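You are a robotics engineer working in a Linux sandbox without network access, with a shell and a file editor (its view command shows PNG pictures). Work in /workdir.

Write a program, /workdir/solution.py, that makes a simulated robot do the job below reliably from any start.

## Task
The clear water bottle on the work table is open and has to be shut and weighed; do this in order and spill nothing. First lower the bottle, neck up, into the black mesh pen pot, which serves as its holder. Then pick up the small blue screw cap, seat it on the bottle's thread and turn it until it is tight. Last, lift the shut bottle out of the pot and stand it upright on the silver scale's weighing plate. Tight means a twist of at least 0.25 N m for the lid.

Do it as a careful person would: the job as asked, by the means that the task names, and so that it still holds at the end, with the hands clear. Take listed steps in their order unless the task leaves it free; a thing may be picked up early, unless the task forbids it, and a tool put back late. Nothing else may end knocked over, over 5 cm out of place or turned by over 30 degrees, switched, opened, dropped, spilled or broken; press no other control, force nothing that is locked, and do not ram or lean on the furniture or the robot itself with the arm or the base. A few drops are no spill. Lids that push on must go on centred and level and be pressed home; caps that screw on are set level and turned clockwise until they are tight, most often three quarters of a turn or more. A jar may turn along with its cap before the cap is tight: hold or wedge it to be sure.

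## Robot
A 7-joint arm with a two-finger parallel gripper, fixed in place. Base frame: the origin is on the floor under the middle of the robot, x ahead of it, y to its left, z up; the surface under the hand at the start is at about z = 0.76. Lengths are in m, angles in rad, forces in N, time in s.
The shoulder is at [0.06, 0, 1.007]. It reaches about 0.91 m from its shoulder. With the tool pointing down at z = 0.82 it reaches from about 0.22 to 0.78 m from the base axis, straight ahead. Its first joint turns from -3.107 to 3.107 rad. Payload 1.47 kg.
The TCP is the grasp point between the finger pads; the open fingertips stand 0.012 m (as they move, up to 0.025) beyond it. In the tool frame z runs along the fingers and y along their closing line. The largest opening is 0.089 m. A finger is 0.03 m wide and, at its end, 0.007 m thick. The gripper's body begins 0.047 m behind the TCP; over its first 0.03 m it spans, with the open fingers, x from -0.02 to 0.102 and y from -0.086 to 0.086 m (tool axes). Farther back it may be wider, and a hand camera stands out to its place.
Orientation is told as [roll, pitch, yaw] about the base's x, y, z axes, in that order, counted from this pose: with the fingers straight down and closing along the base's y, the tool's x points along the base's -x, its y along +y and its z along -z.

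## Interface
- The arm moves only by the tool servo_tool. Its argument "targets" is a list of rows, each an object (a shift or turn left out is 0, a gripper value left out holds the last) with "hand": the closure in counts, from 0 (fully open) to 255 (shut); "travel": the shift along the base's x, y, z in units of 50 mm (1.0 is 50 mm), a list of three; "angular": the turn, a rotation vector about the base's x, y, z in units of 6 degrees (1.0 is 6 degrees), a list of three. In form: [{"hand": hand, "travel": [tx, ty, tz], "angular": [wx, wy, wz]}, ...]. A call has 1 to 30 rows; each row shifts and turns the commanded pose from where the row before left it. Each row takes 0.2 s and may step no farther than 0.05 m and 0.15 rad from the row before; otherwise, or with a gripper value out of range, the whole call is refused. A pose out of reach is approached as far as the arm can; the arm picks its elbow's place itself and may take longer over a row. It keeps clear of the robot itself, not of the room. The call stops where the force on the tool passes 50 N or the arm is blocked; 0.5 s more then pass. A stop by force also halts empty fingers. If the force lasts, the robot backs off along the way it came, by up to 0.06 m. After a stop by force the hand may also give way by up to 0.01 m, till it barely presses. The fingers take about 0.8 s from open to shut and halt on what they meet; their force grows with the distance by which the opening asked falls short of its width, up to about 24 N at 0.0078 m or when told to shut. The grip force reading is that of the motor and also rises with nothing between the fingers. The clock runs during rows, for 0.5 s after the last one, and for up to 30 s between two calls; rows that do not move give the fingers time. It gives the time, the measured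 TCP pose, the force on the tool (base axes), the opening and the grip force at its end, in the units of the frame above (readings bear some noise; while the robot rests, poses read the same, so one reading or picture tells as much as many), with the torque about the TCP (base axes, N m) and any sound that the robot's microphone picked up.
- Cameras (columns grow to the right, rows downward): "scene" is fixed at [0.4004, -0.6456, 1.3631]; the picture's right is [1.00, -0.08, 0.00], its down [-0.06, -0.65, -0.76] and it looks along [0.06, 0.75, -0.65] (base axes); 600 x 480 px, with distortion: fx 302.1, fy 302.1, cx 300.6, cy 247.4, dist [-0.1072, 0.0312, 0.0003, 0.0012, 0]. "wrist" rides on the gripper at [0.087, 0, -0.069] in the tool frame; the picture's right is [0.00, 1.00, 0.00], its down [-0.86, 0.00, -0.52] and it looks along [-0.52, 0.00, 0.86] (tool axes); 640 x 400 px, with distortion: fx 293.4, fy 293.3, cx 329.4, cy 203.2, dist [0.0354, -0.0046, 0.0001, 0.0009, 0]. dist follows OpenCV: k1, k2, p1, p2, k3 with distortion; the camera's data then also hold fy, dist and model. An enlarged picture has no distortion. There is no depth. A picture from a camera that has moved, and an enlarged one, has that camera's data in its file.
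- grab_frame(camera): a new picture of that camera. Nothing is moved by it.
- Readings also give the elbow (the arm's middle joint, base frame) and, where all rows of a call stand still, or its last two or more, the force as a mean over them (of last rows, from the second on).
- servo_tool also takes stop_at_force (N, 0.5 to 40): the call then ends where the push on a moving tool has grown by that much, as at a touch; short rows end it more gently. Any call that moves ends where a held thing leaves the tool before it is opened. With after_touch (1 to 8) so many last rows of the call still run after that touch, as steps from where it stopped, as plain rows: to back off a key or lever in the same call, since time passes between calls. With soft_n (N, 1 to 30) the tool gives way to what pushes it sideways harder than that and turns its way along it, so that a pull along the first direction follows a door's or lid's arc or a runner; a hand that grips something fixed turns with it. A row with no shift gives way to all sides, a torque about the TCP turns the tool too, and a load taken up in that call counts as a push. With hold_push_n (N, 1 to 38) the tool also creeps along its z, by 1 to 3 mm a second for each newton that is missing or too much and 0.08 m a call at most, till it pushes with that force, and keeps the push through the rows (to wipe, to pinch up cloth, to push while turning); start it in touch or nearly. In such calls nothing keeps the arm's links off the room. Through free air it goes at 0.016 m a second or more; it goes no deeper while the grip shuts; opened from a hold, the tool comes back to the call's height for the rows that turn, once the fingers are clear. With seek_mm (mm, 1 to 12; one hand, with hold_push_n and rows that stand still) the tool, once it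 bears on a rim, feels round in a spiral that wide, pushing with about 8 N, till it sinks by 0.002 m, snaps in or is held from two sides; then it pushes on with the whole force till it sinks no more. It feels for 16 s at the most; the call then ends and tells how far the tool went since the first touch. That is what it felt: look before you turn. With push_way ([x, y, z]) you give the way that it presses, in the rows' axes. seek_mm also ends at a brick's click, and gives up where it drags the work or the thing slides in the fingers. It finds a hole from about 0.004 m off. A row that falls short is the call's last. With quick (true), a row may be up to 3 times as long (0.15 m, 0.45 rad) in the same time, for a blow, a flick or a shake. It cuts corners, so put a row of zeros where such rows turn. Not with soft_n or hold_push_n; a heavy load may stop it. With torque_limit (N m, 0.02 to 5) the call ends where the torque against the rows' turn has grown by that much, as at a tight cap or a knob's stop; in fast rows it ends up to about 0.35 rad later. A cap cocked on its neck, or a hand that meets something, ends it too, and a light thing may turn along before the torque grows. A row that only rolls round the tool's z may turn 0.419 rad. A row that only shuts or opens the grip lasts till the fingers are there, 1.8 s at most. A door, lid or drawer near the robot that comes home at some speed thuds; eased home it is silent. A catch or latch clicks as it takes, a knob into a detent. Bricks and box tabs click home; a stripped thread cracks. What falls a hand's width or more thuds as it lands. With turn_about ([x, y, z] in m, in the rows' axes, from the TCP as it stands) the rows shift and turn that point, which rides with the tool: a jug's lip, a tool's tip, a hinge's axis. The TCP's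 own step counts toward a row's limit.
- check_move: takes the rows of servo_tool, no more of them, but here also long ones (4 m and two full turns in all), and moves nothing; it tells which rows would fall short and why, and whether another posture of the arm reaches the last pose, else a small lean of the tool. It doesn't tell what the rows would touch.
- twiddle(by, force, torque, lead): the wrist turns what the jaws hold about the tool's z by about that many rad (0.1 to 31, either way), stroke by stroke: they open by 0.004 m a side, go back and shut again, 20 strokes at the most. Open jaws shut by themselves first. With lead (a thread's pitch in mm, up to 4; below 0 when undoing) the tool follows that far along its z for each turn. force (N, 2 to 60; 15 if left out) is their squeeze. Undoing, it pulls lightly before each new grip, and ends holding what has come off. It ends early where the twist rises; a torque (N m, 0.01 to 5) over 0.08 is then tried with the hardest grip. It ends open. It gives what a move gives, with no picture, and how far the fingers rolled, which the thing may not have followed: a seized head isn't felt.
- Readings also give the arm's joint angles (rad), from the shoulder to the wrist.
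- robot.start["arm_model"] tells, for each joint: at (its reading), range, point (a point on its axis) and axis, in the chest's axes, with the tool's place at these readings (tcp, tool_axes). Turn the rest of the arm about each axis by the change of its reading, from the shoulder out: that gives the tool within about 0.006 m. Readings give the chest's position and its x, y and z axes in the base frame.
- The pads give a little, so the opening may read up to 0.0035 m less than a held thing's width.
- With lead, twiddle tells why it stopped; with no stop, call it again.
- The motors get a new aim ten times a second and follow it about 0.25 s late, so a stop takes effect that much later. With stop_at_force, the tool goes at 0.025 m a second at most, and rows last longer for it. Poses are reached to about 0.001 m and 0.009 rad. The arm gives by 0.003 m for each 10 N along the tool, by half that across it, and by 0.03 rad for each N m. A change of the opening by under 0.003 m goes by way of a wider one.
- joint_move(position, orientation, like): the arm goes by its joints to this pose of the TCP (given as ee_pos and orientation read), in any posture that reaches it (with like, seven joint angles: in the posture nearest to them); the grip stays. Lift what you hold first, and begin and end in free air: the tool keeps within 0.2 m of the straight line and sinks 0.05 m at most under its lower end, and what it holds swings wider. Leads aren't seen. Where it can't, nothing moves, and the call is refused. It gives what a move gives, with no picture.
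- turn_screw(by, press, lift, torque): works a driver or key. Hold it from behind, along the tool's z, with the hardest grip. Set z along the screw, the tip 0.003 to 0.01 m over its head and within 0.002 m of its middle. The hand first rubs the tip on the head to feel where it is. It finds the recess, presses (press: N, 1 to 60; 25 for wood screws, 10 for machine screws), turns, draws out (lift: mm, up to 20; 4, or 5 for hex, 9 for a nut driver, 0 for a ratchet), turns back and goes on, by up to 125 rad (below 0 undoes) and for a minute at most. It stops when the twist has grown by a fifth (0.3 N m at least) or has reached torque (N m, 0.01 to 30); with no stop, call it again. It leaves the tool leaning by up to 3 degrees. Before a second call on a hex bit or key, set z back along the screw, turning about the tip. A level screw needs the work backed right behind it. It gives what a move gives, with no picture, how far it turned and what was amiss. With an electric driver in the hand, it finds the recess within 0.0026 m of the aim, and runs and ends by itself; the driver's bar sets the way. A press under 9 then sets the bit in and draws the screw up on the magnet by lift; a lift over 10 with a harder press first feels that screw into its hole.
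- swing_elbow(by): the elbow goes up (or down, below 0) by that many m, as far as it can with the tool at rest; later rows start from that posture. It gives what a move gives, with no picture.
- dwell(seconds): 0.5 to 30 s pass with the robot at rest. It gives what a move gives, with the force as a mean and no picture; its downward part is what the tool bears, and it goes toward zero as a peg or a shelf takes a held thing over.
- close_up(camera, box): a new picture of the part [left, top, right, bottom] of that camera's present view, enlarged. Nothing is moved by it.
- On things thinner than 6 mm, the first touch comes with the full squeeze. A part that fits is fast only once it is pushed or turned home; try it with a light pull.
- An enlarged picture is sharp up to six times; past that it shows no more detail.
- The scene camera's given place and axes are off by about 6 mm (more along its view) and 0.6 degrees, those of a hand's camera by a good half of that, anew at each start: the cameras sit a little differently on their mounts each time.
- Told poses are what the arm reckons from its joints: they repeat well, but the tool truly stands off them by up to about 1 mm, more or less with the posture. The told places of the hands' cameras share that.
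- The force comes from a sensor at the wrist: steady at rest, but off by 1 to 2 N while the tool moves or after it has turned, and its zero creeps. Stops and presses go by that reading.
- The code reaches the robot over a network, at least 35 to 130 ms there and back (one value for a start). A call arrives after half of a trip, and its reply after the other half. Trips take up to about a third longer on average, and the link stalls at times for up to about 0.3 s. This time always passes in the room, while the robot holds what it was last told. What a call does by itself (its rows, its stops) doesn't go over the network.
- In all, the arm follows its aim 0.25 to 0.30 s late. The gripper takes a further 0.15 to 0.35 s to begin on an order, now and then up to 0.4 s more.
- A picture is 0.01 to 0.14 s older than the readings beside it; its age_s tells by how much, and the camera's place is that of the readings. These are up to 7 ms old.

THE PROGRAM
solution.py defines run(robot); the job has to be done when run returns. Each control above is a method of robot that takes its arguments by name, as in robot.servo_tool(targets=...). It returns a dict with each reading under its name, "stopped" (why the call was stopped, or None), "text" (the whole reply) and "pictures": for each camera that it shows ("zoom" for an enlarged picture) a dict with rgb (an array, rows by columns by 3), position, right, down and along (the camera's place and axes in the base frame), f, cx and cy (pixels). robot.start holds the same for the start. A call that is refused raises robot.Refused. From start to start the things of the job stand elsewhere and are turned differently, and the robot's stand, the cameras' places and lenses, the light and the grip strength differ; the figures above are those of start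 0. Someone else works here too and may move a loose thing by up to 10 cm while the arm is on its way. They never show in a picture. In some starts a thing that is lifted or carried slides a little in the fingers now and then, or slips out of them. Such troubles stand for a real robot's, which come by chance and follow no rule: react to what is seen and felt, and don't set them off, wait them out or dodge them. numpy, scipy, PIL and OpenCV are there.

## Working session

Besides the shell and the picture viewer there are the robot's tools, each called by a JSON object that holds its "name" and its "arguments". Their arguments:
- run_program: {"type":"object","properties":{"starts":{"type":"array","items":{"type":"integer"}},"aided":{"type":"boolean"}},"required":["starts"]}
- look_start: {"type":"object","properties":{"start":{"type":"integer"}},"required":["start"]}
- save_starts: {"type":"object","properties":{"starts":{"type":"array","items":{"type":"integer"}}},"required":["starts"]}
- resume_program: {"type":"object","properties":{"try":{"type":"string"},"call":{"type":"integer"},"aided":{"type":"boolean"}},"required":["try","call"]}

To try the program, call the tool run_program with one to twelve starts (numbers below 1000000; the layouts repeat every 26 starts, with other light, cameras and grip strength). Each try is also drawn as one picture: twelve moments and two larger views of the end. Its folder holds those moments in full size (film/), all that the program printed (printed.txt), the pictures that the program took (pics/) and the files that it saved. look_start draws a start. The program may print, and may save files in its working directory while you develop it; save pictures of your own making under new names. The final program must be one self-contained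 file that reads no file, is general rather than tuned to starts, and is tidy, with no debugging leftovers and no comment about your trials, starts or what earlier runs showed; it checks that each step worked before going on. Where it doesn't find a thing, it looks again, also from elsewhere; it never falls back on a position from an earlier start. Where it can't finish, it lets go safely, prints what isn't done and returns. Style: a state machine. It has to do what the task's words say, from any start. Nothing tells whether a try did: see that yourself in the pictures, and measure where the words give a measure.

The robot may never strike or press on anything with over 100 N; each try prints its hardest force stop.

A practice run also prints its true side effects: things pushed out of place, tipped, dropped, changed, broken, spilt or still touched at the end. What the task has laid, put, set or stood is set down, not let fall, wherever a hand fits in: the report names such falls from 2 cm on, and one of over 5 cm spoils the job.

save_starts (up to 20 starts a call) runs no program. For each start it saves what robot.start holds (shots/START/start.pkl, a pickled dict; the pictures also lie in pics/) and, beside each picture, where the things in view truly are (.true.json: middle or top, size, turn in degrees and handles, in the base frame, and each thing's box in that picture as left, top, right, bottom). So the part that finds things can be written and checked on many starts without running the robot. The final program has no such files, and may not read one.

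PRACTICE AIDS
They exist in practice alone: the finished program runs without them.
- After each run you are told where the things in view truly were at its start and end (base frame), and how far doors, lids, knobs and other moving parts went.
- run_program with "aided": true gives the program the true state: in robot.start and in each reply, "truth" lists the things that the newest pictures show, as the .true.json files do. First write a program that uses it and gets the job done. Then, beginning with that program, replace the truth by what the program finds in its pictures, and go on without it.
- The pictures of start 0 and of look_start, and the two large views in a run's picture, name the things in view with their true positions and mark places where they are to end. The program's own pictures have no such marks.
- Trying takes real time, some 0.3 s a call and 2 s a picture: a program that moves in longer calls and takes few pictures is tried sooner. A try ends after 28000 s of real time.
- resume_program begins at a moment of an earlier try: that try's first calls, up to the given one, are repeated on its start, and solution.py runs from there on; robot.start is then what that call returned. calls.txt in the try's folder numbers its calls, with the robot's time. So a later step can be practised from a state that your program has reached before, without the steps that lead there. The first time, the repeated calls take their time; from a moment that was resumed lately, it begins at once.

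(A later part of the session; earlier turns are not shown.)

```bash
cd /workdir && wc -l final.py dev.py && sed -n 1,480p final.py
```

```text
  950 final.py
   46 dev.py
  996 total
"""Stand the open water bottle in the pen pot, screw its cap on, and put it on the scale.

The job is a state machine (class Job). The things are found in the pictures by their
build, and measured closely with the wrist camera right before the hand goes for them.
Every contact is made under a force guard and checked by height, opening or load.
"""

from collections import Counter, namedtuple

import cv2
import numpy as np
from scipy.optimize import least_squares
from scipy.spatial.transform import Rotation

UP = np.array([0.0, 0.0, 1.0])
FLAT = np.array([1.0, 1.0, 0.0])

# The robot (m, rad).
SHOULDER = np.array([0.06, 0.0, 1.007])
WRIST_BACK, WRIST_ASIDE = 0.247, 0.076      # the wrist joint, seen from the TCP
WRIST_RANGE = (0.14, 0.630)                 # its usable distance from the shoulder
FINGERTIP = 0.025                           # beyond the TCP, with the fingers nearly shut
FINGER_HALF_WIDTH = 0.015
TOOL_AT_ZERO = np.diag([-1.0, 1.0, -1.0])
HAND_BALLS = np.array([                     # x, y, z and radius, in the tool frame
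    [0.087, 0, -0.07, 0.025], [-0.05, 0, -0.10, 0.03], [0, 0.06, -0.04, 0.026],
    [0, -0.06, -0.04, 0.026], [0, 0.033, 0.005, 0.018], [0, -0.033, 0.005, 0.018],
    [0, 0, -0.10, 0.055], [0, 0, -0.17, 0.045], [0, 0, -0.25, 0.05]])
OPEN, AROUND, LOOSE, ON_TOP, SHUT = 0, 100, 130, 188, 255      # closures, in counts

# The things (m): heights above the foot of each, and what they stand on.
TABLE = 0.76
POT_FLOOR = TABLE + 0.004
PAN = TABLE + 0.018
POT_RIM = TABLE + 0.098
POT_RADIUS = 0.041
NECK_GRIP = 0.189                           # where the fingertips take the bottle
LIP = 0.213
CAP_SEATED = 0.2066                         # the cap's lower edge, set on the thread
CAP_TOP = 0.2165                            # its top, screwed down
THREAD_LEAD = 0.003 / (2 * np.pi)           # per rad
CLEAR = TABLE + 0.27                        # the empty hand passes over everything
CARRY = POT_RIM + 0.025                     # the foot of a carried bottle

TIGHT = 0.32                                # N m, with a margin over the 0.25 asked for
BRAKE_PUSH = 43.0                           # N on the cap, to keep the bottle from turning


class Setback(Exception):
    """A step did not work out; the job takes stock and tries again."""


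# ---------------------------------------------------------------- geometry

def turn(vector):
    return Rotation.from_rotvec(vector).as_matrix()


def turn_between(first, second):
    return Rotation.from_matrix(second @ first.T).as_rotvec()


def level(angle):
    return np.array([np.cos(angle), np.sin(angle), 0.0])


def azimuth(point):
    return np.arctan2(point[1] - SHOULDER[1], point[0] - SHOULDER[0])


def gap(first, second):
    return np.linalg.norm((first - second) * FLAT)


def at_height(point, z):
    return np.array([point[0], point[1], z])


def tool_axes(heading, lean):
    """The fingers point down, leaning toward the heading; the camera is on that side."""
    x = np.cos(lean) * level(heading) + np.sin(lean) * UP
    z = np.sin(lean) * level(heading) - np.cos(lean) * UP
    return np.column_stack([x, np.cross(z, x), z])


def placing(tool_point, target, axes):
    """The pose with these axes that brings a point of the tool frame to the target."""
    return target - axes @ tool_point, axes


def in_reach(position, axes):
    z = axes[:, 2]
    wrist = position - WRIST_BACK * z - SHOULDER
    along = wrist @ z
    across = np.linalg.norm(wrist - along * z)
    return WRIST_RANGE[0] < np.hypot(along, across - WRIST_ASIDE) < WRIST_RANGE[1]


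def least_lean(targets, ahead=FINGERTIP, swivel=0.0):
    """The least lean at which the point that far ahead of the TCP reaches all targets."""
    for lean in np.radians(np.arange(0, 61, 2)):
        if all(in_reach(*placing(ahead * UP, target, tool_axes(azimuth(target) + swivel, lean)))
               for target in targets):
            return lean
    raise Setback("a thing is out of reach")


def pointing(target, distance):
    """A pose whose fingers point at the target from that far, clear of all things."""
    distance = max(distance, CLEAR - target[2])
    axes = tool_axes(azimuth(target), least_lean([target], distance))
    position = target - distance * axes[:, 2]
    return at_height(position, max(position[2], CLEAR)), axes


def room_beside_pot(position, axes, pot):
    centres = position + HAND_BALLS[:, :3] @ axes.T
    return (np.linalg.norm((centres - pot) * FLAT, axis=1) - HAND_BALLS[:, 3]).min() - POT_RADIUS


# ---------------------------------------------------------------- pictures

class View:
    """A picture, split into lightness and two hues, with the camera that took it."""

    def __init__(self, picture, mount=np.zeros(6)):
        self.told_position = np.array(picture["position"], float)
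        self.told_axes = np.array([picture[key] for key in ("right", "down", "along")], float)
        self.focal = np.array([picture["f"], picture.get("fy", picture["f"])], float)
        self.middle = np.array([picture["cx"], picture["cy"]], float)
        self.lens = picture.get("dist")
        self.remount(mount)
        red, green, blue = np.log(np.asarray(picture["rgb"], np.float32) + 12).transpose(2, 0, 1)
        self.size = np.array(red.shape[::-1])
        self.light, self.blue, self.green = (
            image - np.median(image) for image in ((red + green + blue) / 3, blue - red, green - red))

    def remount(self, mount):
        """Correct the told camera by a shift and a turn in its own axes."""
        self.position = self.told_position + mount[:3] @ self.told_axes
        self.axes = turn(mount[3:]) @ self.told_axes

    def local(self, points):
        return (points - self.position) @ self.axes.T

    def project(self, points):
        local = self.local(points)
        depth = np.maximum(local[..., 2], 1e-3)
        x, y = (np.clip(local[..., k] / depth, -1.6, 1.6) for k in (0, 1))
        if self.lens is not None:
            k1, k2, p1, p2, k3 = self.lens
            r2 = x * x + y * y
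            gain = 1 + r2 * (k1 + r2 * (k2 + r2 * k3))
            x, y = (x * gain + 2 * p1 * x * y + p2 * (r2 + 2 * x * x),
                    y * gain + 2 * p2 * x * y + p1 * (r2 + 2 * y * y))
        return np.stack([x, y], -1) * self.focal + self.middle

    def shows(self, points):
        pixels = self.project(points)
        return np.all((pixels > 4) & (pixels < self.size - 5), -1)


def sample(image, pixels):
    return cv2.remap(image, pixels.astype(np.float32), None, cv2.INTER_LINEAR,
                     borderMode=cv2.BORDER_REPLICATE)


def blurred(image, sigma):
    return cv2.GaussianBlur(image, (0, 0), sigma)


class Plan:
    """A view laid out on level planes over a place; level circles are round there."""

    STEP = 0.002

    def __init__(self, view, place, reach):
        self.view, self.base = view, place[2]
        ticks = np.arange(-reach, reach, self.STEP)
        self.xy = np.dstack(np.meshgrid(ticks, ticks)) + place[:2]

    def points(self, height):
        return np.dstack([self.xy, np.full(self.xy.shape[:2], self.base + height)])

    def lay(self, image, height):
        return sample(image, self.view.project(self.points(height)))

    def band(self, laid, inner, outer):
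        """The mean over a ring round each point."""
        n = int(outer / self.STEP) + 1
        radius = np.hypot(*np.mgrid[-n:n + 1, -n:n + 1]) * self.STEP
        inside = np.minimum(outer - radius, radius - inner if inner else 1)
        kernel = np.clip(inside / self.STEP + 0.5, 0, 1).astype(np.float32)
        return cv2.filter2D(laid, -1, kernel / kernel.sum(), borderType=cv2.BORDER_REPLICATE)

    def contrast(self, image, height, ring, *others):
        """By how much one ring round each point stands out from all the others."""
        laid = self.lay(image, height)
        rest = np.max([self.band(laid, *other) for other in others], axis=0)
        return np.maximum(self.band(laid, *ring) - rest, 0)

    def peaks(self, score, height, count=3):
        score = score * self.view.shows(self.points(height))
        top = (score >= cv2.dilate(score, np.ones((15, 15)))) & (score > 0)
        values, places = score[top], self.xy[top]
        return [(values[k], at_height(places[k], self.base)) for k in np.argsort(-values)[:count]]


def spot_cap(plan):
    """A small, deep blue disc."""
    blue = np.clip(plan.view.blue, 0.2, 1.0)
    return plan.peaks(plan.contrast(blue, 0.010, (0, 0.014), (0.022, 0.032)), 0.010)


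def spot_bottle(plan):
    """A hollow blue ring, with the streaky neck above it and the greyish water below."""
    view = plan.view
    ring = plan.contrast(np.clip(view.blue, 0, 0.7), 0.199, (0.0125, 0.0165), (0.019, 0.023), (0, 0.008))
    water = plan.contrast(np.clip(view.blue, -0.1, 0.25), 0.138, (0, 0.028), (0.035, 0.045))
    streaks = np.minimum(np.abs(view.light - blurred(view.light, 1.5)), 0.1)
    neck = plan.contrast(streaks, 0.207, (0.008, 0.016), (0.020, 0.028))
    return plan.peaks(np.cbrt(ring * water * neck), 0.199)


def spot_shut_bottle(plan):
    """The cap's blue disc, at the height of the bottle's top."""
    blue = np.clip(plan.view.blue, 0.2, 1.0)
    return plan.peaks(plan.contrast(blue, 0.208, (0, 0.014), (0.023, 0.030)), 0.208)


def spot_pot(plan):
    """A dark floor with a dark rim above it."""
    dark = np.clip(-plan.view.light, 0, 1.0)
    floor = plan.contrast(dark, 0.004, (0, 0.034), (0.046, 0.056))
    rim = plan.contrast(dark, 0.096, (0.037, 0.041), (0.044, 0.048))
    return plan.peaks(np.sqrt(floor * rim), 0.05)


def spot_scale(plan):
    """A smooth plate with a greenish display and a dark button; gives the middle of its pan."""
    light = blurred(plan.lay(plan.view.light, 0), 1.0)
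    green = blurred(plan.lay(plan.view.green, 0), 2.0)
    greenish = plan.contrast(np.minimum(plan.view.green, 0.25), 0, (0, 0.012), (0.032, 0.040))
    angle, slide = (grid.reshape(-1, 1, 1) for grid in
                    np.meshgrid(np.radians(np.arange(0, 360, 4)), np.linspace(-0.02, 0.02, 9)))
    across = np.concatenate([np.cos(angle), np.sin(angle)], -1)
    along = across[..., ::-1] * [-1, 1]
    panel = -0.104
    row, column = np.linspace(-0.06, 0.06, 7), np.linspace(-0.105, 0.07, 7)
    sides = ((0.084, column, 1, 0), (-0.084, column, 1, 0), (row, 0.091, 0, 1), (row, -0.127, 0, 1))
    cos, sin = (f(np.arange(8) * np.pi / 4) for f in (np.cos, np.sin))

    def best_fit(seed):
        pans = seed[:2] + slide * across - panel * along

        def at(image, x, y):
            x, y = (np.reshape(c, (-1, 1)) for c in np.broadcast_arrays(x, y))
            return sample(image, (pans + x * across + y * along - plan.xy[0, 0]) / plan.STEP)

        def step(x, y, dx, dy):
            profile = [at(light, x + k * dx, y + k * dy) for k in (-0.006, -0.002, 0.002, 0.006)]
            return np.minimum(np.ptp(profile, axis=0), 0.2).mean(1)

        display = (at(green, [-0.022, 0, 0.022], panel).min(1)
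                   - at(green, [-0.02, 0.02, -0.05, -0.07, 0.074], [-0.08, -0.08, panel, -0.1, -0.09]).max(1))
        outline = np.mean([step(x, y, dx, dy) - step(x, y, dy, dx) for x, y, dx, dy in sides], axis=0)
        clutter = np.abs(np.diff(at(light, row[:, None], row).reshape(-1, 7, 7), 2)).mean((1, 2))
        button = (np.median(at(light, 0.055 + 0.015 * cos, panel + 0.015 * sin), axis=1)
                  - at(light, 0.055 + 0.006 * cos, panel + 0.006 * sin).mean(1))
        cues = np.clip([display + 0.02, outline - clutter, button + 0.05], 0, [[0.1], [1], [0.3]])
        score = np.cbrt(cues.prod(0))
        return score.max(), at_height(pans[score.argmax(), 0], plan.base)

    fits = [best_fit(seed) for _, seed in plan.peaks(greenish, 0, 40)]
    return sorted(fits, key=lambda fit: -fit[0])[:3]


# A kind of thing: its finder, the least score that counts, the height of its foot on the
# table, and the level circles (radius, height) whose hull is its outline in a picture.
Kind = namedtuple("Kind", "name spot least_score base circles")
BOTTLE = Kind("bottle", spot_bottle, 0.045, TABLE, ((0.0156, 0.1982), (0.0158, 0.1987)))
SHUT_BOTTLE = Kind("shut bottle", spot_shut_bottle, 0.3, TABLE, ((0.0157, 0.1983), (0.0151, 0.2140)))
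CAP = Kind("cap", spot_cap, 0.45, TABLE, ((0.0159, 0.0), (0.0151, 0.0105)))
POT = Kind("pot", spot_pot, 0.48, TABLE, ((0.0397, 0.0), (0.0409, 0.096)))
SCALE = Kind("scale", spot_scale, 0.10, PAN, ((0.1, 0.0),))

CIRCLE = np.array([level(angle) for angle in np.radians(np.arange(0, 360, 1.5))])
OUTWARD = CIRCLE[::4, :2]


def middle_of(kind, foot):
    return foot + UP * np.mean([height for _, height in kind.circles])


def trace(view, kind, guess, slack):
    """Fit the outline of a thing to the edges in an enlarged view.

    Returns the place of its foot, and the share of the outline that lies on an edge.
    The height of the foot is held to that of the guess within about the slack.
    """
    image = blurred(np.clip(-view.light, -0.2, 1.2) if kind is POT else np.clip(view.blue, 0, 1.2), 1.0)
    model = np.concatenate([CIRCLE * radius + UP * height for radius, height in kind.circles])
    foot = guess
    for width in (0.0025, 0.0015, 0.001, 0.0007):
        pixels = view.project(foot + model)
        outermost = (pixels @ OUTWARD.T).argmax(0)
        used = view.shows(foot + model[outermost])
        if kind is BOTTLE:      # the neck hides the far side of the ring
            ray = view.position - middle_of(kind, foot)
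            used &= CIRCLE[outermost % len(CIRCLE)] @ ray > -0.13 * ray[2]
        if used.sum() < 20:
            return foot, 0.0
        points, normals, starts = model[outermost[used]], OUTWARD[used], pixels[outermost[used]]
        scale = view.focal[0] / view.local(middle_of(kind, foot))[2]
        steps = np.arange(-int(width * scale) - 3, int(width * scale) + 4)
        profile = sample(image, starts[:, None] + steps[:, None] * normals[:, None])
        drop = cv2.blur(profile[:, :-4] - profile[:, 4:], (3, 1))
        edges = starts + steps[2 + drop.argmax(1), None] * normals
        weight = np.clip(drop.max(1) / 0.3, 0, 1)

        def misses(place):
            return ((view.project(place + points) - edges) * normals).sum(1) / scale

        def costs(place):
            return np.append(np.arctan(misses(place) / 0.0004) * weight, (place[2] - guess[2]) / slack)

        foot = least_squares(costs, foot, x_scale=0.001).x
    return foot, np.mean((np.abs(misses(foot)) < 0.0005) & (weight > 0.25))


class Eyes:
    """The wrist camera, with the correction of its mount."""

    def __init__(self, robot):
        self.robot = robot
        self.mount = np.zeros(6)
        self.calibrated = False
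        self.last_zoom = None

    def look(self):
        return View(self.robot.grab_frame(camera="wrist")["pictures"]["wrist"], self.mount)

    def spot(self, view, kind, near, reach=0.2):
        found = kind.spot(Plan(view, near, reach))
        return [(score, foot) for score, foot in found if score > kind.least_score]

    def refine(self, view, kind, guess, slack=0.004):
        """Enlarge the thing and trace it; None if its outline isn't there."""
        middle = middle_of(kind, guess)
        radius = 2.0 * max(radius for radius, _ in kind.circles)
        half = np.clip(view.focal[0] * radius / view.local(middle)[2], 34, 190) * np.array([1.6, 1])
        corner = np.clip(view.project(middle) - half, 0, view.size - 2 * half)
        box = [int(value) for value in (*corner, *(corner + 2 * half))]
        self.last_zoom = View(self.robot.close_up(camera="wrist", box=box)["pictures"]["zoom"], self.mount)
        foot, share = trace(self.last_zoom, kind, guess, slack)
        return foot if share > 0.5 and abs(foot[2] - guess[2]) < 3 * slack else None

    def measure(self, kind, near):
        """The foot of the thing, if it stands within about 0.15 m of that place, else None."""
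        view = self.look()
        for _, guess in self.spot(view, kind, near, 0.28 if kind is SCALE else 0.2):
            foot = guess if kind is SCALE else self.refine(view, kind, guess)
            if foot is not None:
                return foot
        return None

    def calibrate(self, sightings):
        """Find the mount that makes all (view, point) sightings of the bottle's ring agree."""
        seen = [(view, view.local(point)) for view, point in sightings]
        first = at_height(sightings[0][1], middle_of(BOTTLE, UP * TABLE)[2])

        def costs(values):
            mount, shift = values[:6], values[6:]
            rows = [mount / np.repeat([0.003, 0.005], 3), [shift[2] / 0.0007]]
            for view, local in seen:
                view.remount(mount)
                miss, ray = view.local(first + shift) - local, local / np.linalg.norm(local)
                rows += [np.cross(miss, ray) / 0.0003, [miss @ ray / 0.001]]
            return np.concatenate(rows)

        fit = least_squares(costs, np.zeros(9), x_scale=0.001)
        if np.abs(fit.fun).max() > 4:
            raise Setback("the looks at the bottle don't agree")
        self.mount, self.calibrated = fit.x[:6], True


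# ---------------------------------------------------------------- motion

def eased(count):
    u = np.linspace(0, 1, count + 1)[1:]
    return 0.4 * u + 0.6 * u * u * (3 - 2 * u)


def row_count(distance, angle, speed, spin):
    return int(max(2, np.ceil(distance / speed / 0.2), np.ceil(angle / spin / 0.2)))


class Arm:
    """Moves the tool to absolute poses, keeping track of the commanded one."""

    def __init__(self, robot):
        self.robot = robot
        self.reading = robot.start
        self.position, self.axes = self.measured()

    def measured(self):
        axes = Rotation.from_euler("xyz", self.reading["orientation"]).as_matrix() @ TOOL_AT_ZERO
        return np.array(self.reading["ee_pos"], float), axes

    def point(self, tool_point):
        position, axes = self.measured()
        return position + axes @ tool_point

    def follow(self, poses, hand=None, **guards):
        """Go through the poses. True if one of the guards ended the move."""
        for first in range(0, len(poses), 30):
            rows, start = [], self.position
            for position, axes in poses[first:first + 30]:
                rows.append({"travel": ((position - self.position) / 0.05).tolist(),
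                             "angular": (np.degrees(turn_between(self.axes, axes)) / 6).tolist(),
                             **({} if hand is None else {"hand": hand})})
                self.position, self.axes = position, axes
            self.reading = self.robot.servo_tool(targets=rows, **guards)
            why = self.reading["stopped"]
            if not why:
                continue
            if "line" in why:
                way = (self.position - start) / np.linalg.norm(self.position - start)
                self.position = start + way * ((self.measured()[0] - start) @ way)
            else:
                self.position, self.axes = self.measured()
            if guards and "asked" in why:
                return True
            raise Setback(why)
        return False

    def leg(self, start, end, speed, spin, pivot):
        """Poses that take a point of the tool frame along a straight line."""
        first, last = (position + axes @ pivot for position, axes in (start, end))
        twist = turn_between(start[1], end[1])
        count = row_count(np.linalg.norm(end[0] - start[0]), np.linalg.norm(twist), speed, spin)
        return [placing(pivot, first + k * (last - first), turn(k * twist) @ start[1]) for k in eased(count)]

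    def line(self, position, axes=None, speed=0.1, spin=0.5, pivot=np.zeros(3), **options):
        end = position, self.axes if axes is None else axes
        return self.follow(self.leg((self.position, self.axes), end, speed, spin, pivot), **options)

    def shift(self, by, **options):
        return self.line(self.position + by, **options)

    def swing(self, position, axes, speed=0.16, hand=None):
        """Go round the base to a pose in free air, and make sure of being there."""
        def polar(position, axes):
            angle = azimuth(position)
            twist = turn_between(tool_axes(0, 0), turn(-angle * UP) @ axes)
            return np.array([gap(position, SHOULDER), angle, position[2], *twist])

        start, end = polar(self.position, self.axes), polar(position, axes)
        change = end - start
        distance = np.linalg.norm(change[:3] * [1, max(start[0], end[0]), 1])
        count = row_count(distance, abs(change[1]) + np.linalg.norm(change[3:]), speed, 0.55)
        poses = [(at_height(SHOULDER + radius * level(angle), z), turn(angle * UP) @ turn(twist) @ tool_axes(0, 0))
                 for radius, angle, z, *twist in start + eased(count)[:, None] * change]
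        self.follow(poses, hand)
        for _ in range(3):
            if self.is_at(position, axes):
                return
            self.position, self.axes = self.measured()
            self.line(position, axes)
        raise Setback("the arm does not reach its pose")

    def is_at(self, position, axes):
        now = self.measured()
        return np.linalg.norm(now[0] - position) < 0.006 and np.linalg.norm(turn_between(now[1], axes)) < 0.03

    def repose(self, position, axes):
        """Go by the joints to a pose, into the plain posture with the elbow up. False if refused."""
        angles = Rotation.from_matrix(axes @ TOOL_AT_ZERO).as_euler("xyz")
        try:
            self.reading = self.robot.joint_move(position=position.tolist(), orientation=angles.tolist(),
```

```bash
cd /workdir && sed -n 480,1000p final.py; cat dev.py
```

```text
            self.reading = self.robot.joint_move(position=position.tolist(), orientation=angles.tolist(),
                                                 like=[float(azimuth(position)), -0.5, 0, 1.8, 0, 1.2, 0])
        except self.robot.Refused:
            return False
        self.position, self.axes = (position, axes) if self.is_at(position, axes) else self.measured()
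        return True

    def rise(self, z=CLEAR):
        if self.position[2] < z:
            self.line(at_height(self.position, z))

    def hand(self, closure):
        """Set the fingers; returns their opening."""
        self.follow([(self.position, self.axes)], closure)
        return self.reading["opening"]

    def push(self):
        """The upward force on the tool, at rest."""
        self.reading = self.robot.dwell(seconds=0.5)
        return self.reading["contact_force"][2]

    def lower(self, depth, force=3.0):
        """Go down by that much at most. True if something was touched."""
        return self.shift(-depth * UP, speed=0.05, stop_at_force=force)


# ---------------------------------------------------------------- the job

class Job:
    """The state machine. Each state is a method that returns the name of the next one."""

    STEPS = ("the bottle is not in the pot", "the cap is not on its thread", "the cap is not run down",
             "the cap is not tight", "the bottle is not on the scale")
    MOST_VISITS = 6

    def __init__(self, robot):
        self.robot = robot
        self.arm, self.eyes = Arm(robot), Eyes(robot)
        self.done = 0               # how many of the STEPS are behind
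        self.places = {}            # the foot of each thing, where it was last seen
        self.held = None            # the name of the thing in the hand
        self.held_foot = None       # its foot, in the tool frame
        self.lean = 0.0             # the lean of the tool that keeps it upright
        self.home = None            # the pose in which it was taken
        self.empty_push = 0.0       # the force reading just before it was taken
        self.visits = Counter()

    def run(self):
        state = "survey"
        while state != "end":
            self.visits[state] += 1
            if self.visits[state] > self.MOST_VISITS * (3 if state in ("survey", "recover") else 1):
                break
            try:
                state = getattr(self, state)()
            except (Setback, self.robot.Refused) as setback:
                print(f"{state}: {setback}")
                state = "recover"
        self.finish()

    def finish(self):
        try:
            self.let_go()
        except (Setback, self.robot.Refused) as setback:
            print(f"could not get clear: {setback}")
        if self.done < len(self.STEPS):
            print("Not done: " + "; ".join(self.STEPS[self.done:]) + ".")
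        else:
            print("Done: the bottle is shut tight and stands on the scale.")

    # -- finding things

    def bottle_kind(self):
        return SHUT_BOTTLE if self.done > 1 else BOTTLE

    def wanted(self):
        """The things whose places the rest of the job needs from a survey."""
        return {0: (BOTTLE, POT, CAP, SCALE), 1: (CAP,), 4: (SHUT_BOTTLE, SCALE)}.get(self.done, ())

    def note(self, view, kinds, best):
        for kind in kinds:
            for score, foot in self.eyes.spot(view, kind, at_height(SHOULDER, kind.base), 0.96):
                if score > best.get(kind.name, (0, None))[0]:
                    best[kind.name] = score, foot

    def survey(self):
        """Look over the table from above, from one place after another, till all is seen."""
        kinds, best = self.wanted(), {}
        hints = list(self.places.values())
        if not hints:
            rough = {}
            for picture in self.robot.start["pictures"].values():
                self.note(View(picture), (POT, CAP, SCALE), rough)
            hints = [foot for _, foot in rough.values()] or [self.arm.position]
        middle = np.clip(np.mean([azimuth(hint) for hint in hints]), -1.0, 1.4)
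        posed = False
        for radius, z, lean in ((0.38, 1.28, 0.62), (0.46, 1.22, 0.9), (0.36, 1.18, 0.3)):
            for aside in (0, 0.35, -0.35, -0.7, 0.7):
                heading = np.clip(middle + aside, -1.3, 1.7)
                pose = at_height(SHOULDER + radius * level(heading), z), tool_axes(heading, lean)
                posed = posed or self.arm.repose(*pose)
                if not self.arm.is_at(*pose):
                    self.arm.swing(*pose)
                self.note(self.eyes.look(), kinds, best)
                if aside and len(best) == len(kinds):
                    self.places.update({name: foot for name, (_, foot) in best.items()})
                    return self.next_step()
        missing = [kind.name for kind in kinds if kind.name not in best]
        raise Setback("not found: " + ", ".join(missing))

    def next_step(self):
        if not self.eyes.calibrated:
            return "calibrate"
        return ("take_bottle", "take_cap", "run_down", "tighten", "take_shut_bottle", "check")[self.done]

    def find(self, kind, poses_for):
        """Measure a thing from the poses that its last place suggests, following it if it has moved."""
        for _ in range(4):
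            last = self.places[kind.name]
            for pose in filter(lambda pose: in_reach(*pose), poses_for(last)):
                self.arm.swing(*pose, speed=0.12 if self.held else 0.16)
                foot = self.eyes.measure(kind, last)
                if foot is not None:
                    break
            else:
                raise Setback(f"the {kind.name} is not where it was")
            self.places[kind.name] = foot
            if gap(foot, last) < 0.015:
                return foot
        raise Setback(f"the {kind.name} does not keep its place")

    def inspect(self, kind):
        """Find a thing from close by, with the empty hand."""
        def poses_for(foot):
            for distance, roll in ((0.13, 0), (0.22, 0.7), (0.22, -0.7)):
                position, axes = pointing(middle_of(kind, foot), distance)
                yield position, axes @ turn(roll * UP)
        return self.find(kind, poses_for)

    def beside(self, kind):
        """Find a thing past the carried bottle."""
        def poses_for(foot):
            radius = gap(foot, SHOULDER)
            side = 1 if azimuth(self.arm.position) > azimuth(foot) else -1
            for aside, inward, higher in ((0.12, 0, 0), (-0.12, 0, 0), (0.12, 0.08, 0.1), (-0.12, 0.08, 0.1)):
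                if kind is SCALE:
                    aside, inward, higher = 1.4 * aside, inward + 0.04, higher + 0.05
                heading = azimuth(foot) + side * aside / radius
                yield self.holding_at(at_height(SHOULDER + (radius - inward) * level(heading), CARRY + higher))
        return self.find(kind, poses_for)

    def calibrate(self):
        """Look at the bottle's ring from several sides to learn how the camera sits on the hand."""
        foot, sightings = self.inspect(BOTTLE), []
        for distance, roll in ((0.21, 0), (0.11, -1.4), (0.11, 1.4), (0.11, 0)):
            position, axes = pointing(middle_of(BOTTLE, foot), distance)
            self.arm.swing(position, axes @ turn(roll * UP))
            seen = self.eyes.measure(BOTTLE, foot)
            if seen is not None:
                sightings.append((self.eyes.last_zoom, middle_of(BOTTLE, seen)))
        if len(sightings) < 3:
            raise Setback("the bottle's ring is not seen well")
        self.eyes.calibrate(sightings)
        return self.next_step()

    # -- holding things

    def holding_at(self, foot, swivel=0.0, extra_lean=0.0):
        """The pose that has the held thing's foot at that place."""
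        return placing(self.held_foot, foot, tool_axes(azimuth(foot) + swivel, self.lean + extra_lean))

    def take(self, name, foot, lean, widths):
        """Shut the fingers on a thing and check its width."""
        self.empty_push = self.arm.push()
        self.held, self.lean, self.home = name, lean, (self.arm.position, self.arm.axes)
        self.held_foot = self.arm.axes.T @ (foot - self.arm.measured()[0])
        if not widths[0] < self.arm.hand(SHUT) < widths[1]:
            self.release()
            raise Setback(f"the {name} is not between the fingers")

    def release(self):
        self.arm.hand(AROUND)
        self.held = None
        self.arm.shift(0.05 * UP, speed=0.06)
        self.arm.line(at_height(self.arm.position, max(CLEAR, self.arm.position[2])), hand=OPEN)

    def bears_bottle(self):
        return self.arm.push() < self.empty_push - 2.0

    def set_down(self, z):
        """Lower the held thing till it rests, on a surface at about that height or above it.

        Returns by how much its foot is higher than that.
        """
        for _ in range(4):
            touched = self.arm.lower(self.arm.point(self.held_foot)[2] - z + 0.008)
            if not touched or self.held == CAP.name or not self.bears_bottle():
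                break
        return self.arm.point(self.held_foot)[2] - z

    def let_go(self):
        """Put what is held back where it was taken, and get clear."""
        if self.held and self.arm.reading["opening"] > 0.02 and self.home:
            position, axes = self.home
            rest = (position + axes @ self.held_foot)[2]
            if gap(self.arm.position, position) > 0.01:
                self.arm.rise(position[2] + (0.25 if self.held == CAP.name else CARRY - rest))
                self.arm.swing(at_height(position, self.arm.position[2]), axes, speed=0.12)
            self.set_down(rest)
        if self.held or self.arm.reading["opening"] < 0.08:
            self.release()
        self.arm.rise(CLEAR + 0.05)

    def recover(self):
        self.let_go()
        return "survey" if self.wanted() else self.next_step()

    def take_by_neck(self, kind, goal):
        """Grip the bottle at its neck, with a lean that reaches the goal too, and lift it."""
        foot = self.inspect(kind)
        beyond = goal + 0.04 * level(azimuth(goal))
        lean = least_lean([at_height(place, CARRY + NECK_GRIP) for place in (foot, beyond)])
        tips = np.array([-0.012 * np.sin(lean), 0, FINGERTIP])

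        def over(foot, height):
            return placing(tips, foot + UP * (NECK_GRIP + height), tool_axes(azimuth(foot), lean))

        foot = self.find(kind, lambda foot: [over(foot, 0.06)])
        self.arm.line(*over(foot, 0.035), hand=AROUND)
        if self.arm.lower(0.035, force=4.0):
            raise Setback("the fingers met something on the way to the neck")
        self.take(kind.name, foot, lean, (0.022, 0.036))
        self.arm.shift(0.015 * UP, speed=0.03)
        if not self.bears_bottle():
            raise Setback("the bottle did not come up with the hand")
        self.arm.shift((CARRY - self.arm.point(self.held_foot)[2]) * UP, speed=0.06)

    # -- the bottle goes into the pot

    def take_bottle(self):
        self.take_by_neck(BOTTLE, self.places[POT.name])
        return "into_pot"

    def into_pot(self):
        for outward in (0, 0.003, -0.003, 0.006, -0.006):
            pot = self.beside(POT)
            over = at_height(pot + outward * level(azimuth(pot)), CARRY)
            self.arm.swing(*self.holding_at(over), speed=0.08)
            if self.set_down(POT_FLOOR) < 0.03:
                break
            self.arm.line(*self.holding_at(over), speed=0.05)
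        else:
            raise Setback("the bottle does not go into the pot")
        self.release()
        self.places[BOTTLE.name] = at_height(pot, POT_FLOOR)
        if gap(self.inspect(BOTTLE), pot) > 0.015:
            raise Setback("the bottle does not stand in the pot")
        self.done = 1
        return "take_cap"

    # -- the cap goes on

    def screwing_lean(self):
        top = self.places[BOTTLE.name] + UP * (LIP + 0.02)
        return least_lean([top], swivel=0.6)

    def half_stroke(self, lean):
        """How far the tool can swivel to either side over the bottle."""
        top = self.places[BOTTLE.name] + UP * LIP
        for swivel in (1.2, 0.9):
            if in_reach(*placing(FINGERTIP * UP, top, tool_axes(azimuth(top) + swivel, lean))):
                return swivel
        return 0.6

    def cap_grip(self, foot):
        """The best pose for taking the cap: in reach, and with room beside the bottle."""
        options = []
        for extra in np.radians([0, 6, 12]):
            lean = self.screwing_lean() + extra
            x = -FINGER_HALF_WIDTH * np.sin(lean)
            height = 0.002 + (x + FINGER_HALF_WIDTH) * np.sin(lean)
            for swivel in np.radians(np.arange(-135, 136, 15)):
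                position, axes = placing(np.array([x, 0, FINGERTIP]), foot + height * UP,
                                         tool_axes(azimuth(foot) + swivel, lean))
                if all(in_reach(position + UP * rise, axes) for rise in (0, 0.06, 0.12, 0.25)):
                    room = min(room_beside_pot(position, axes, self.places[BOTTLE.name]), 0.03)
                    options.append((room - 0.003 * abs(swivel) - 0.05 * extra, room, position, axes, lean))
        if not options or max(option[1] for option in options) < 0:
            raise Setback("the hand cannot get at the cap")
        return max(options, key=lambda option: option[0])[2:]

    def take_cap(self):
        foot = self.inspect(CAP)
        for _ in range(4):
            position, axes, lean = self.cap_grip(foot)
            self.arm.rise()
            self.arm.swing(at_height(position, CLEAR), axes, hand=AROUND)
            self.arm.line(position + 0.05 * UP, speed=0.14)
            seen = self.eyes.measure(CAP, foot)
            if seen is None:
                raise Setback("the cap is not where it was")
            moved, foot = (seen - foot) * FLAT, at_height(seen, foot[2])
            if np.linalg.norm(moved) < 0.008:
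                break
        else:
            raise Setback("the cap does not keep its place")
        self.places[CAP.name] = foot
        self.arm.line(position + moved + 0.02 * UP)
        if self.arm.lower(0.02, force=4.0):
            raise Setback("the fingers met something on the way to the cap")
        self.take(CAP.name, foot, lean, (0.028, 0.035))
        self.arm.shift(0.03 * UP, speed=0.05)
        self.arm.rise(CLEAR + 0.02)
        return "seat_cap"

    def line_up(self, swivel):
        """Hold the cap next to the neck and measure both in one picture. Returns the bottle's foot."""
        def poses_for(foot):
            axes = tool_axes(azimuth(foot) + swivel, self.lean)
            for back, up in ((0.045, 0.02), (0.06, 0.05)):
                yield placing(self.held_foot, foot + UP * (LIP + up) - back * level(azimuth(foot) + swivel), axes)

        foot = self.find(BOTTLE, poses_for)
        view = self.eyes.look()
        for _, guess in self.eyes.spot(view, CAP, self.arm.point(self.held_foot), 0.05):
            cap = self.eyes.refine(view, CAP, guess)
            if cap is not None:
                position, axes = self.arm.measured()
                self.held_foot = axes.T @ (cap - position)
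                return foot
        raise Setback("the cap is not seen in the fingers")

    def seat_cap(self):
        """Hook the tilted cap over the lip, level it, and feel whether the thread takes it."""
        swivel, tilt = self.half_stroke(self.lean), np.radians(14)
        for offset in (0, 0, 0.0015, -0.0015, 0.003, -0.003):
            foot = self.line_up(swivel)
            heading = azimuth(foot) + swivel
            lip = foot + UP * LIP + offset * level(heading)
            poses = [(self.arm.position, self.arm.axes)]
            for ahead, up, extra, speed in ((-0.004, 0.014, tilt, 0.05), (-0.004, 0.0005, tilt, 0.015),
                                            (0.002, 0.0005, tilt, 0.008), (0.002, -0.003, 0, 0.008),
                                            (0, -0.0035, 0, 0.008)):
                pose = placing(self.held_foot, lip + ahead * level(heading) + up * UP,
                               tool_axes(heading, self.lean + extra))
                poses += self.arm.leg(poses[-1], pose, speed, 0.25, self.held_foot) + [pose]
            self.arm.follow(poses[1:])
            self.arm.lower(0.009)
            cap = self.arm.point(self.held_foot)
            if cap[2] - foot[2] < (CAP_SEATED + LIP) / 2:
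                self.turned = self.stroke(cap, swivel)
                self.arm.line(*self.holding_at(cap + 0.006 * UP, -swivel), speed=0.02)
                if self.bears_bottle():
                    self.arm.line(*self.holding_at(cap, -swivel), speed=0.02)
                    self.arm.hand(LOOSE)
                    self.held, self.done = None, 2
                    self.places[SHUT_BOTTLE.name] = foot
                    self.cap_place = cap
                    return "run_down"
            self.arm.shift(0.03 * UP, speed=0.04)
        raise Setback("the cap does not take the thread")

    def stroke(self, cap, swivel, **guards):
        """Turn the gripped cap clockwise under a light push. Returns by how much the tool turned."""
        pushed = cap - 0.008 * UP
        self.arm.line(*self.holding_at(pushed, swivel), speed=0.02)
        count = row_count(0, 2 * swivel, 1, 0.4)
        before = self.arm.measured()[1]
        self.arm.follow([self.holding_at(pushed - 2 * k * swivel * THREAD_LEAD * UP, swivel * (1 - 2 * k))
                         for k in eased(count)], **guards)
        return -turn_between(before, self.arm.measured()[1])[2]

    def run_down(self):
        """Run the cap down its thread, stroke by stroke, till it drags the bottle along."""
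        swivel, cap = self.half_stroke(self.lean), self.cap_place
        for _ in range(10):
            place = cap - min(self.turned, 4.4) * THREAD_LEAD * UP
            self.arm.line(*self.holding_at(place, swivel), pivot=self.held_foot)
            if not 0.028 < self.arm.hand(SHUT) < 0.035:
                raise Setback("the cap is not between the fingers")
            self.turned += self.stroke(place, swivel, torque_limit=0.10)
            dragged = bool(self.arm.reading["stopped"])
            self.arm.line(*placing(self.held_foot, place, self.arm.axes), speed=0.02)
            self.arm.hand(LOOSE)
            if self.turned > 5.6 or (dragged and self.turned > 4.3):
                break
        self.release()
        self.done = 3
        return "tighten"

    def tighten(self):
        """Press the fingertips on the cap, which brakes the bottle in the pot, and turn it tight."""
        foot = self.inspect(SHUT_BOTTLE)
        lean = least_lean([foot + UP * (CAP_TOP + 0.015)], swivel=0.25)
        tips = np.array([-0.014 if lean else 0, 0, FINGERTIP])
        top = foot + UP * CAP_TOP
        self.arm.swing(*placing(tips, top + 0.015 * UP, tool_axes(azimuth(foot) + 0.2, lean)), hand=ON_TOP)
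        self.arm.hand(ON_TOP)
        zero = self.arm.push()
        if not self.arm.lower(0.024) or abs(self.arm.point(tips)[2] - top[2]) > 0.004:
            raise Setback("the fingertips did not find the top of the cap")
        position, axes = self.arm.position, self.arm.axes
        share = self.bear_down(tips, top, axes, zero) / BRAKE_PUSH
        give, bend = (self.arm.position - position) / share, turn_between(axes, self.arm.axes) / share

        def pressing(load, angle):
            spin = turn(-angle * UP)
            return top + spin @ (position - top) + load * give, turn(load * bend) @ spin @ axes

        poses = [pressing(load, 0) for load in np.linspace(share, 1, 5)[1:]] + [pressing(1, 0)] * 2
        poses += [pressing(1, angle) for angle in np.linspace(0, 0.45, 17)[1:]] + [pressing(1, 0.45)] * 2
        poses += [pressing(load, 0.45) for load in np.linspace(1, 0, 5)[1:]]
        resisted = self.arm.follow(poses, torque_limit=TIGHT)
        turned = -turn_between(axes, self.arm.measured()[1])[2]
        self.lift_off()
        if resisted and turned > 0.02:
            self.done = 4
        return self.next_step()

    def bear_down(self, tips, top, axes, zero):
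        """Press moderately, correcting the arm's drift under the load. Returns the push."""
        for _ in range(6):
            position, now = self.arm.measured()
            push = self.arm.reading["contact_force"][2] - zero
            deeper = min(0.009, 0.0008 * (26 - push), 0.028 - np.linalg.norm(position - self.arm.position))
            drift, bend = (top - self.arm.point(tips)) * FLAT, turn_between(now, axes)
            if deeper < 0.002 and np.linalg.norm(drift) < 0.0008 and np.linalg.norm(bend) < 0.006:
                break
            target = self.arm.position + self.arm.axes @ tips + drift - deeper * UP
            self.arm.line(*placing(tips, target, turn(bend) @ self.arm.axes), speed=0.02, pivot=tips)
        push = self.arm.push() - zero
        if push < 15:
            raise Setback("the fingertips do not bear on the cap")
        return push

    def lift_off(self):
        """Raise the fingertips from the cap; the robot may take that for a lost hold and stop."""
        try:
            self.arm.shift(0.012 * UP, speed=0.03)
        except Setback:
            self.arm.shift(0.012 * UP, speed=0.03)
        self.arm.line(at_height(self.arm.position, CLEAR + 0.02), hand=OPEN)

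    # -- the bottle is weighed

    def take_shut_bottle(self):
        self.take_by_neck(SHUT_BOTTLE, self.places[SCALE.name])
        return "onto_scale"

    def onto_scale(self):
        pan = self.beside(SCALE)
        self.arm.swing(*self.holding_at(at_height(pan, CARRY)), speed=0.12)
        self.arm.line(*self.holding_at(pan + 0.04 * UP), speed=0.08)
        if not -0.006 < self.set_down(PAN) < 0.025:
            raise Setback("the bottle did not come to rest on the pan")
        self.release()
        self.places[SHUT_BOTTLE.name] = pan
        self.done = 5
        return "check"

    def check(self):
        """See that the bottle stands upright on the middle of the pan."""
        foot = self.inspect(SHUT_BOTTLE)
        if gap(foot, self.places[SCALE.name]) > 0.025 or abs(foot[2] - PAN) > 0.006:
            self.done = 4
            raise Setback("the bottle does not stand on the pan")
        return "end"


def run(robot):
    Job(robot).run()


# ======== dev wrapper
import builtins, pickle, time
np.set_printoptions(precision=4,suppress=True,linewidth=200)
_L=open('log.txt','w',buffering=1)
def log(*a): builtins.print(*a,file=_L)
def print(*a): builtins.print(*a); log('PRINT',*a)
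class Proxy:
    def __init__(s,r): s.r=r; s.start=r.start; s.Refused=r.Refused; s.n=0; s.truth={}; s.see(r.start)
    def see(s,r):
        ch=[]
        for t in r.get('truth') or []:
            if t['name'] in ('water bottle','pen pot','lid','kitchen scale pan'):
                v=(t.get('centre',t.get('top')),t.get('yaw'),t.get('tilt'))
                if s.truth.get(t['name'])!=v: ch.append(f"{t['name'][-6:]} {v[0]} y{v[1]} t{v[2]}")
                s.truth[t['name']]=v
        if ch: log('      TRUE',' ; '.join(ch))
    def __getattr__(s,name):
        def f(**kw):
            s.n+=1; r=getattr(s.r,name)(**kw)
            if 'clock' in r:
                o={k:v for k,v in kw.items() if k in('stop_at_force','torque_limit')}
                ex=[l[:100] for l in r['text'].split('\n') if l.startswith(('stopped','out of','sound','the micro','heard')) or 'thud' in l or 'click' in l]
                log(f"  {s.n} {name[:5]} n{len(kw.get('targets',[]))} {o or ''} t={r['clock']:.0f} p={np.array(r['ee_pos'])} o={np.round(r['orientation'],3)} F={np.array(r['contact_force'])} T={np.array(r['torque'])} w={r['opening']} g={r['gripper_force']}",*ex)
            s.see(r); return r
        return f
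def _wrap(cls,name,fmt):
    old=getattr(cls,name) if cls else globals()[name]
    def f(*a,**k):
        r=old(*a,**k); fmt(a,r); return r
    if cls: setattr(cls,name,f)
    else: globals()[name]=f
_wrap(None,'trace',lambda a,r: log(f'    trace {a[1].name} guess {a[2]} -> {r[0]} share {r[1]:.2f}'))
_wrap(Eyes,'calibrate',lambda a,r: log('    mount',a[0].mount*1000))
def _spot(self,view,kind,near,reach=0.2):
    found=kind.spot(Plan(view,near,reach)); log(f'    spot {kind.name}',*[f'{s:.3f}@{np.round(p[:2],3)}' for s,p in found[:2]])
    return [(s,p) for s,p in found if s>kind.least_score]
Eyes.spot=_spot
for _n in 'survey calibrate take_bottle into_pot take_cap seat_cap run_down tighten take_shut_bottle onto_scale check recover'.split():
    def _mk(n,old):
        def f(self): log('STATE',n); return old(self)
        return f
    setattr(Job,_n,_mk(_n,getattr(Job,_n)))
def run(robot):
    Job(Proxy(robot)).run()
```

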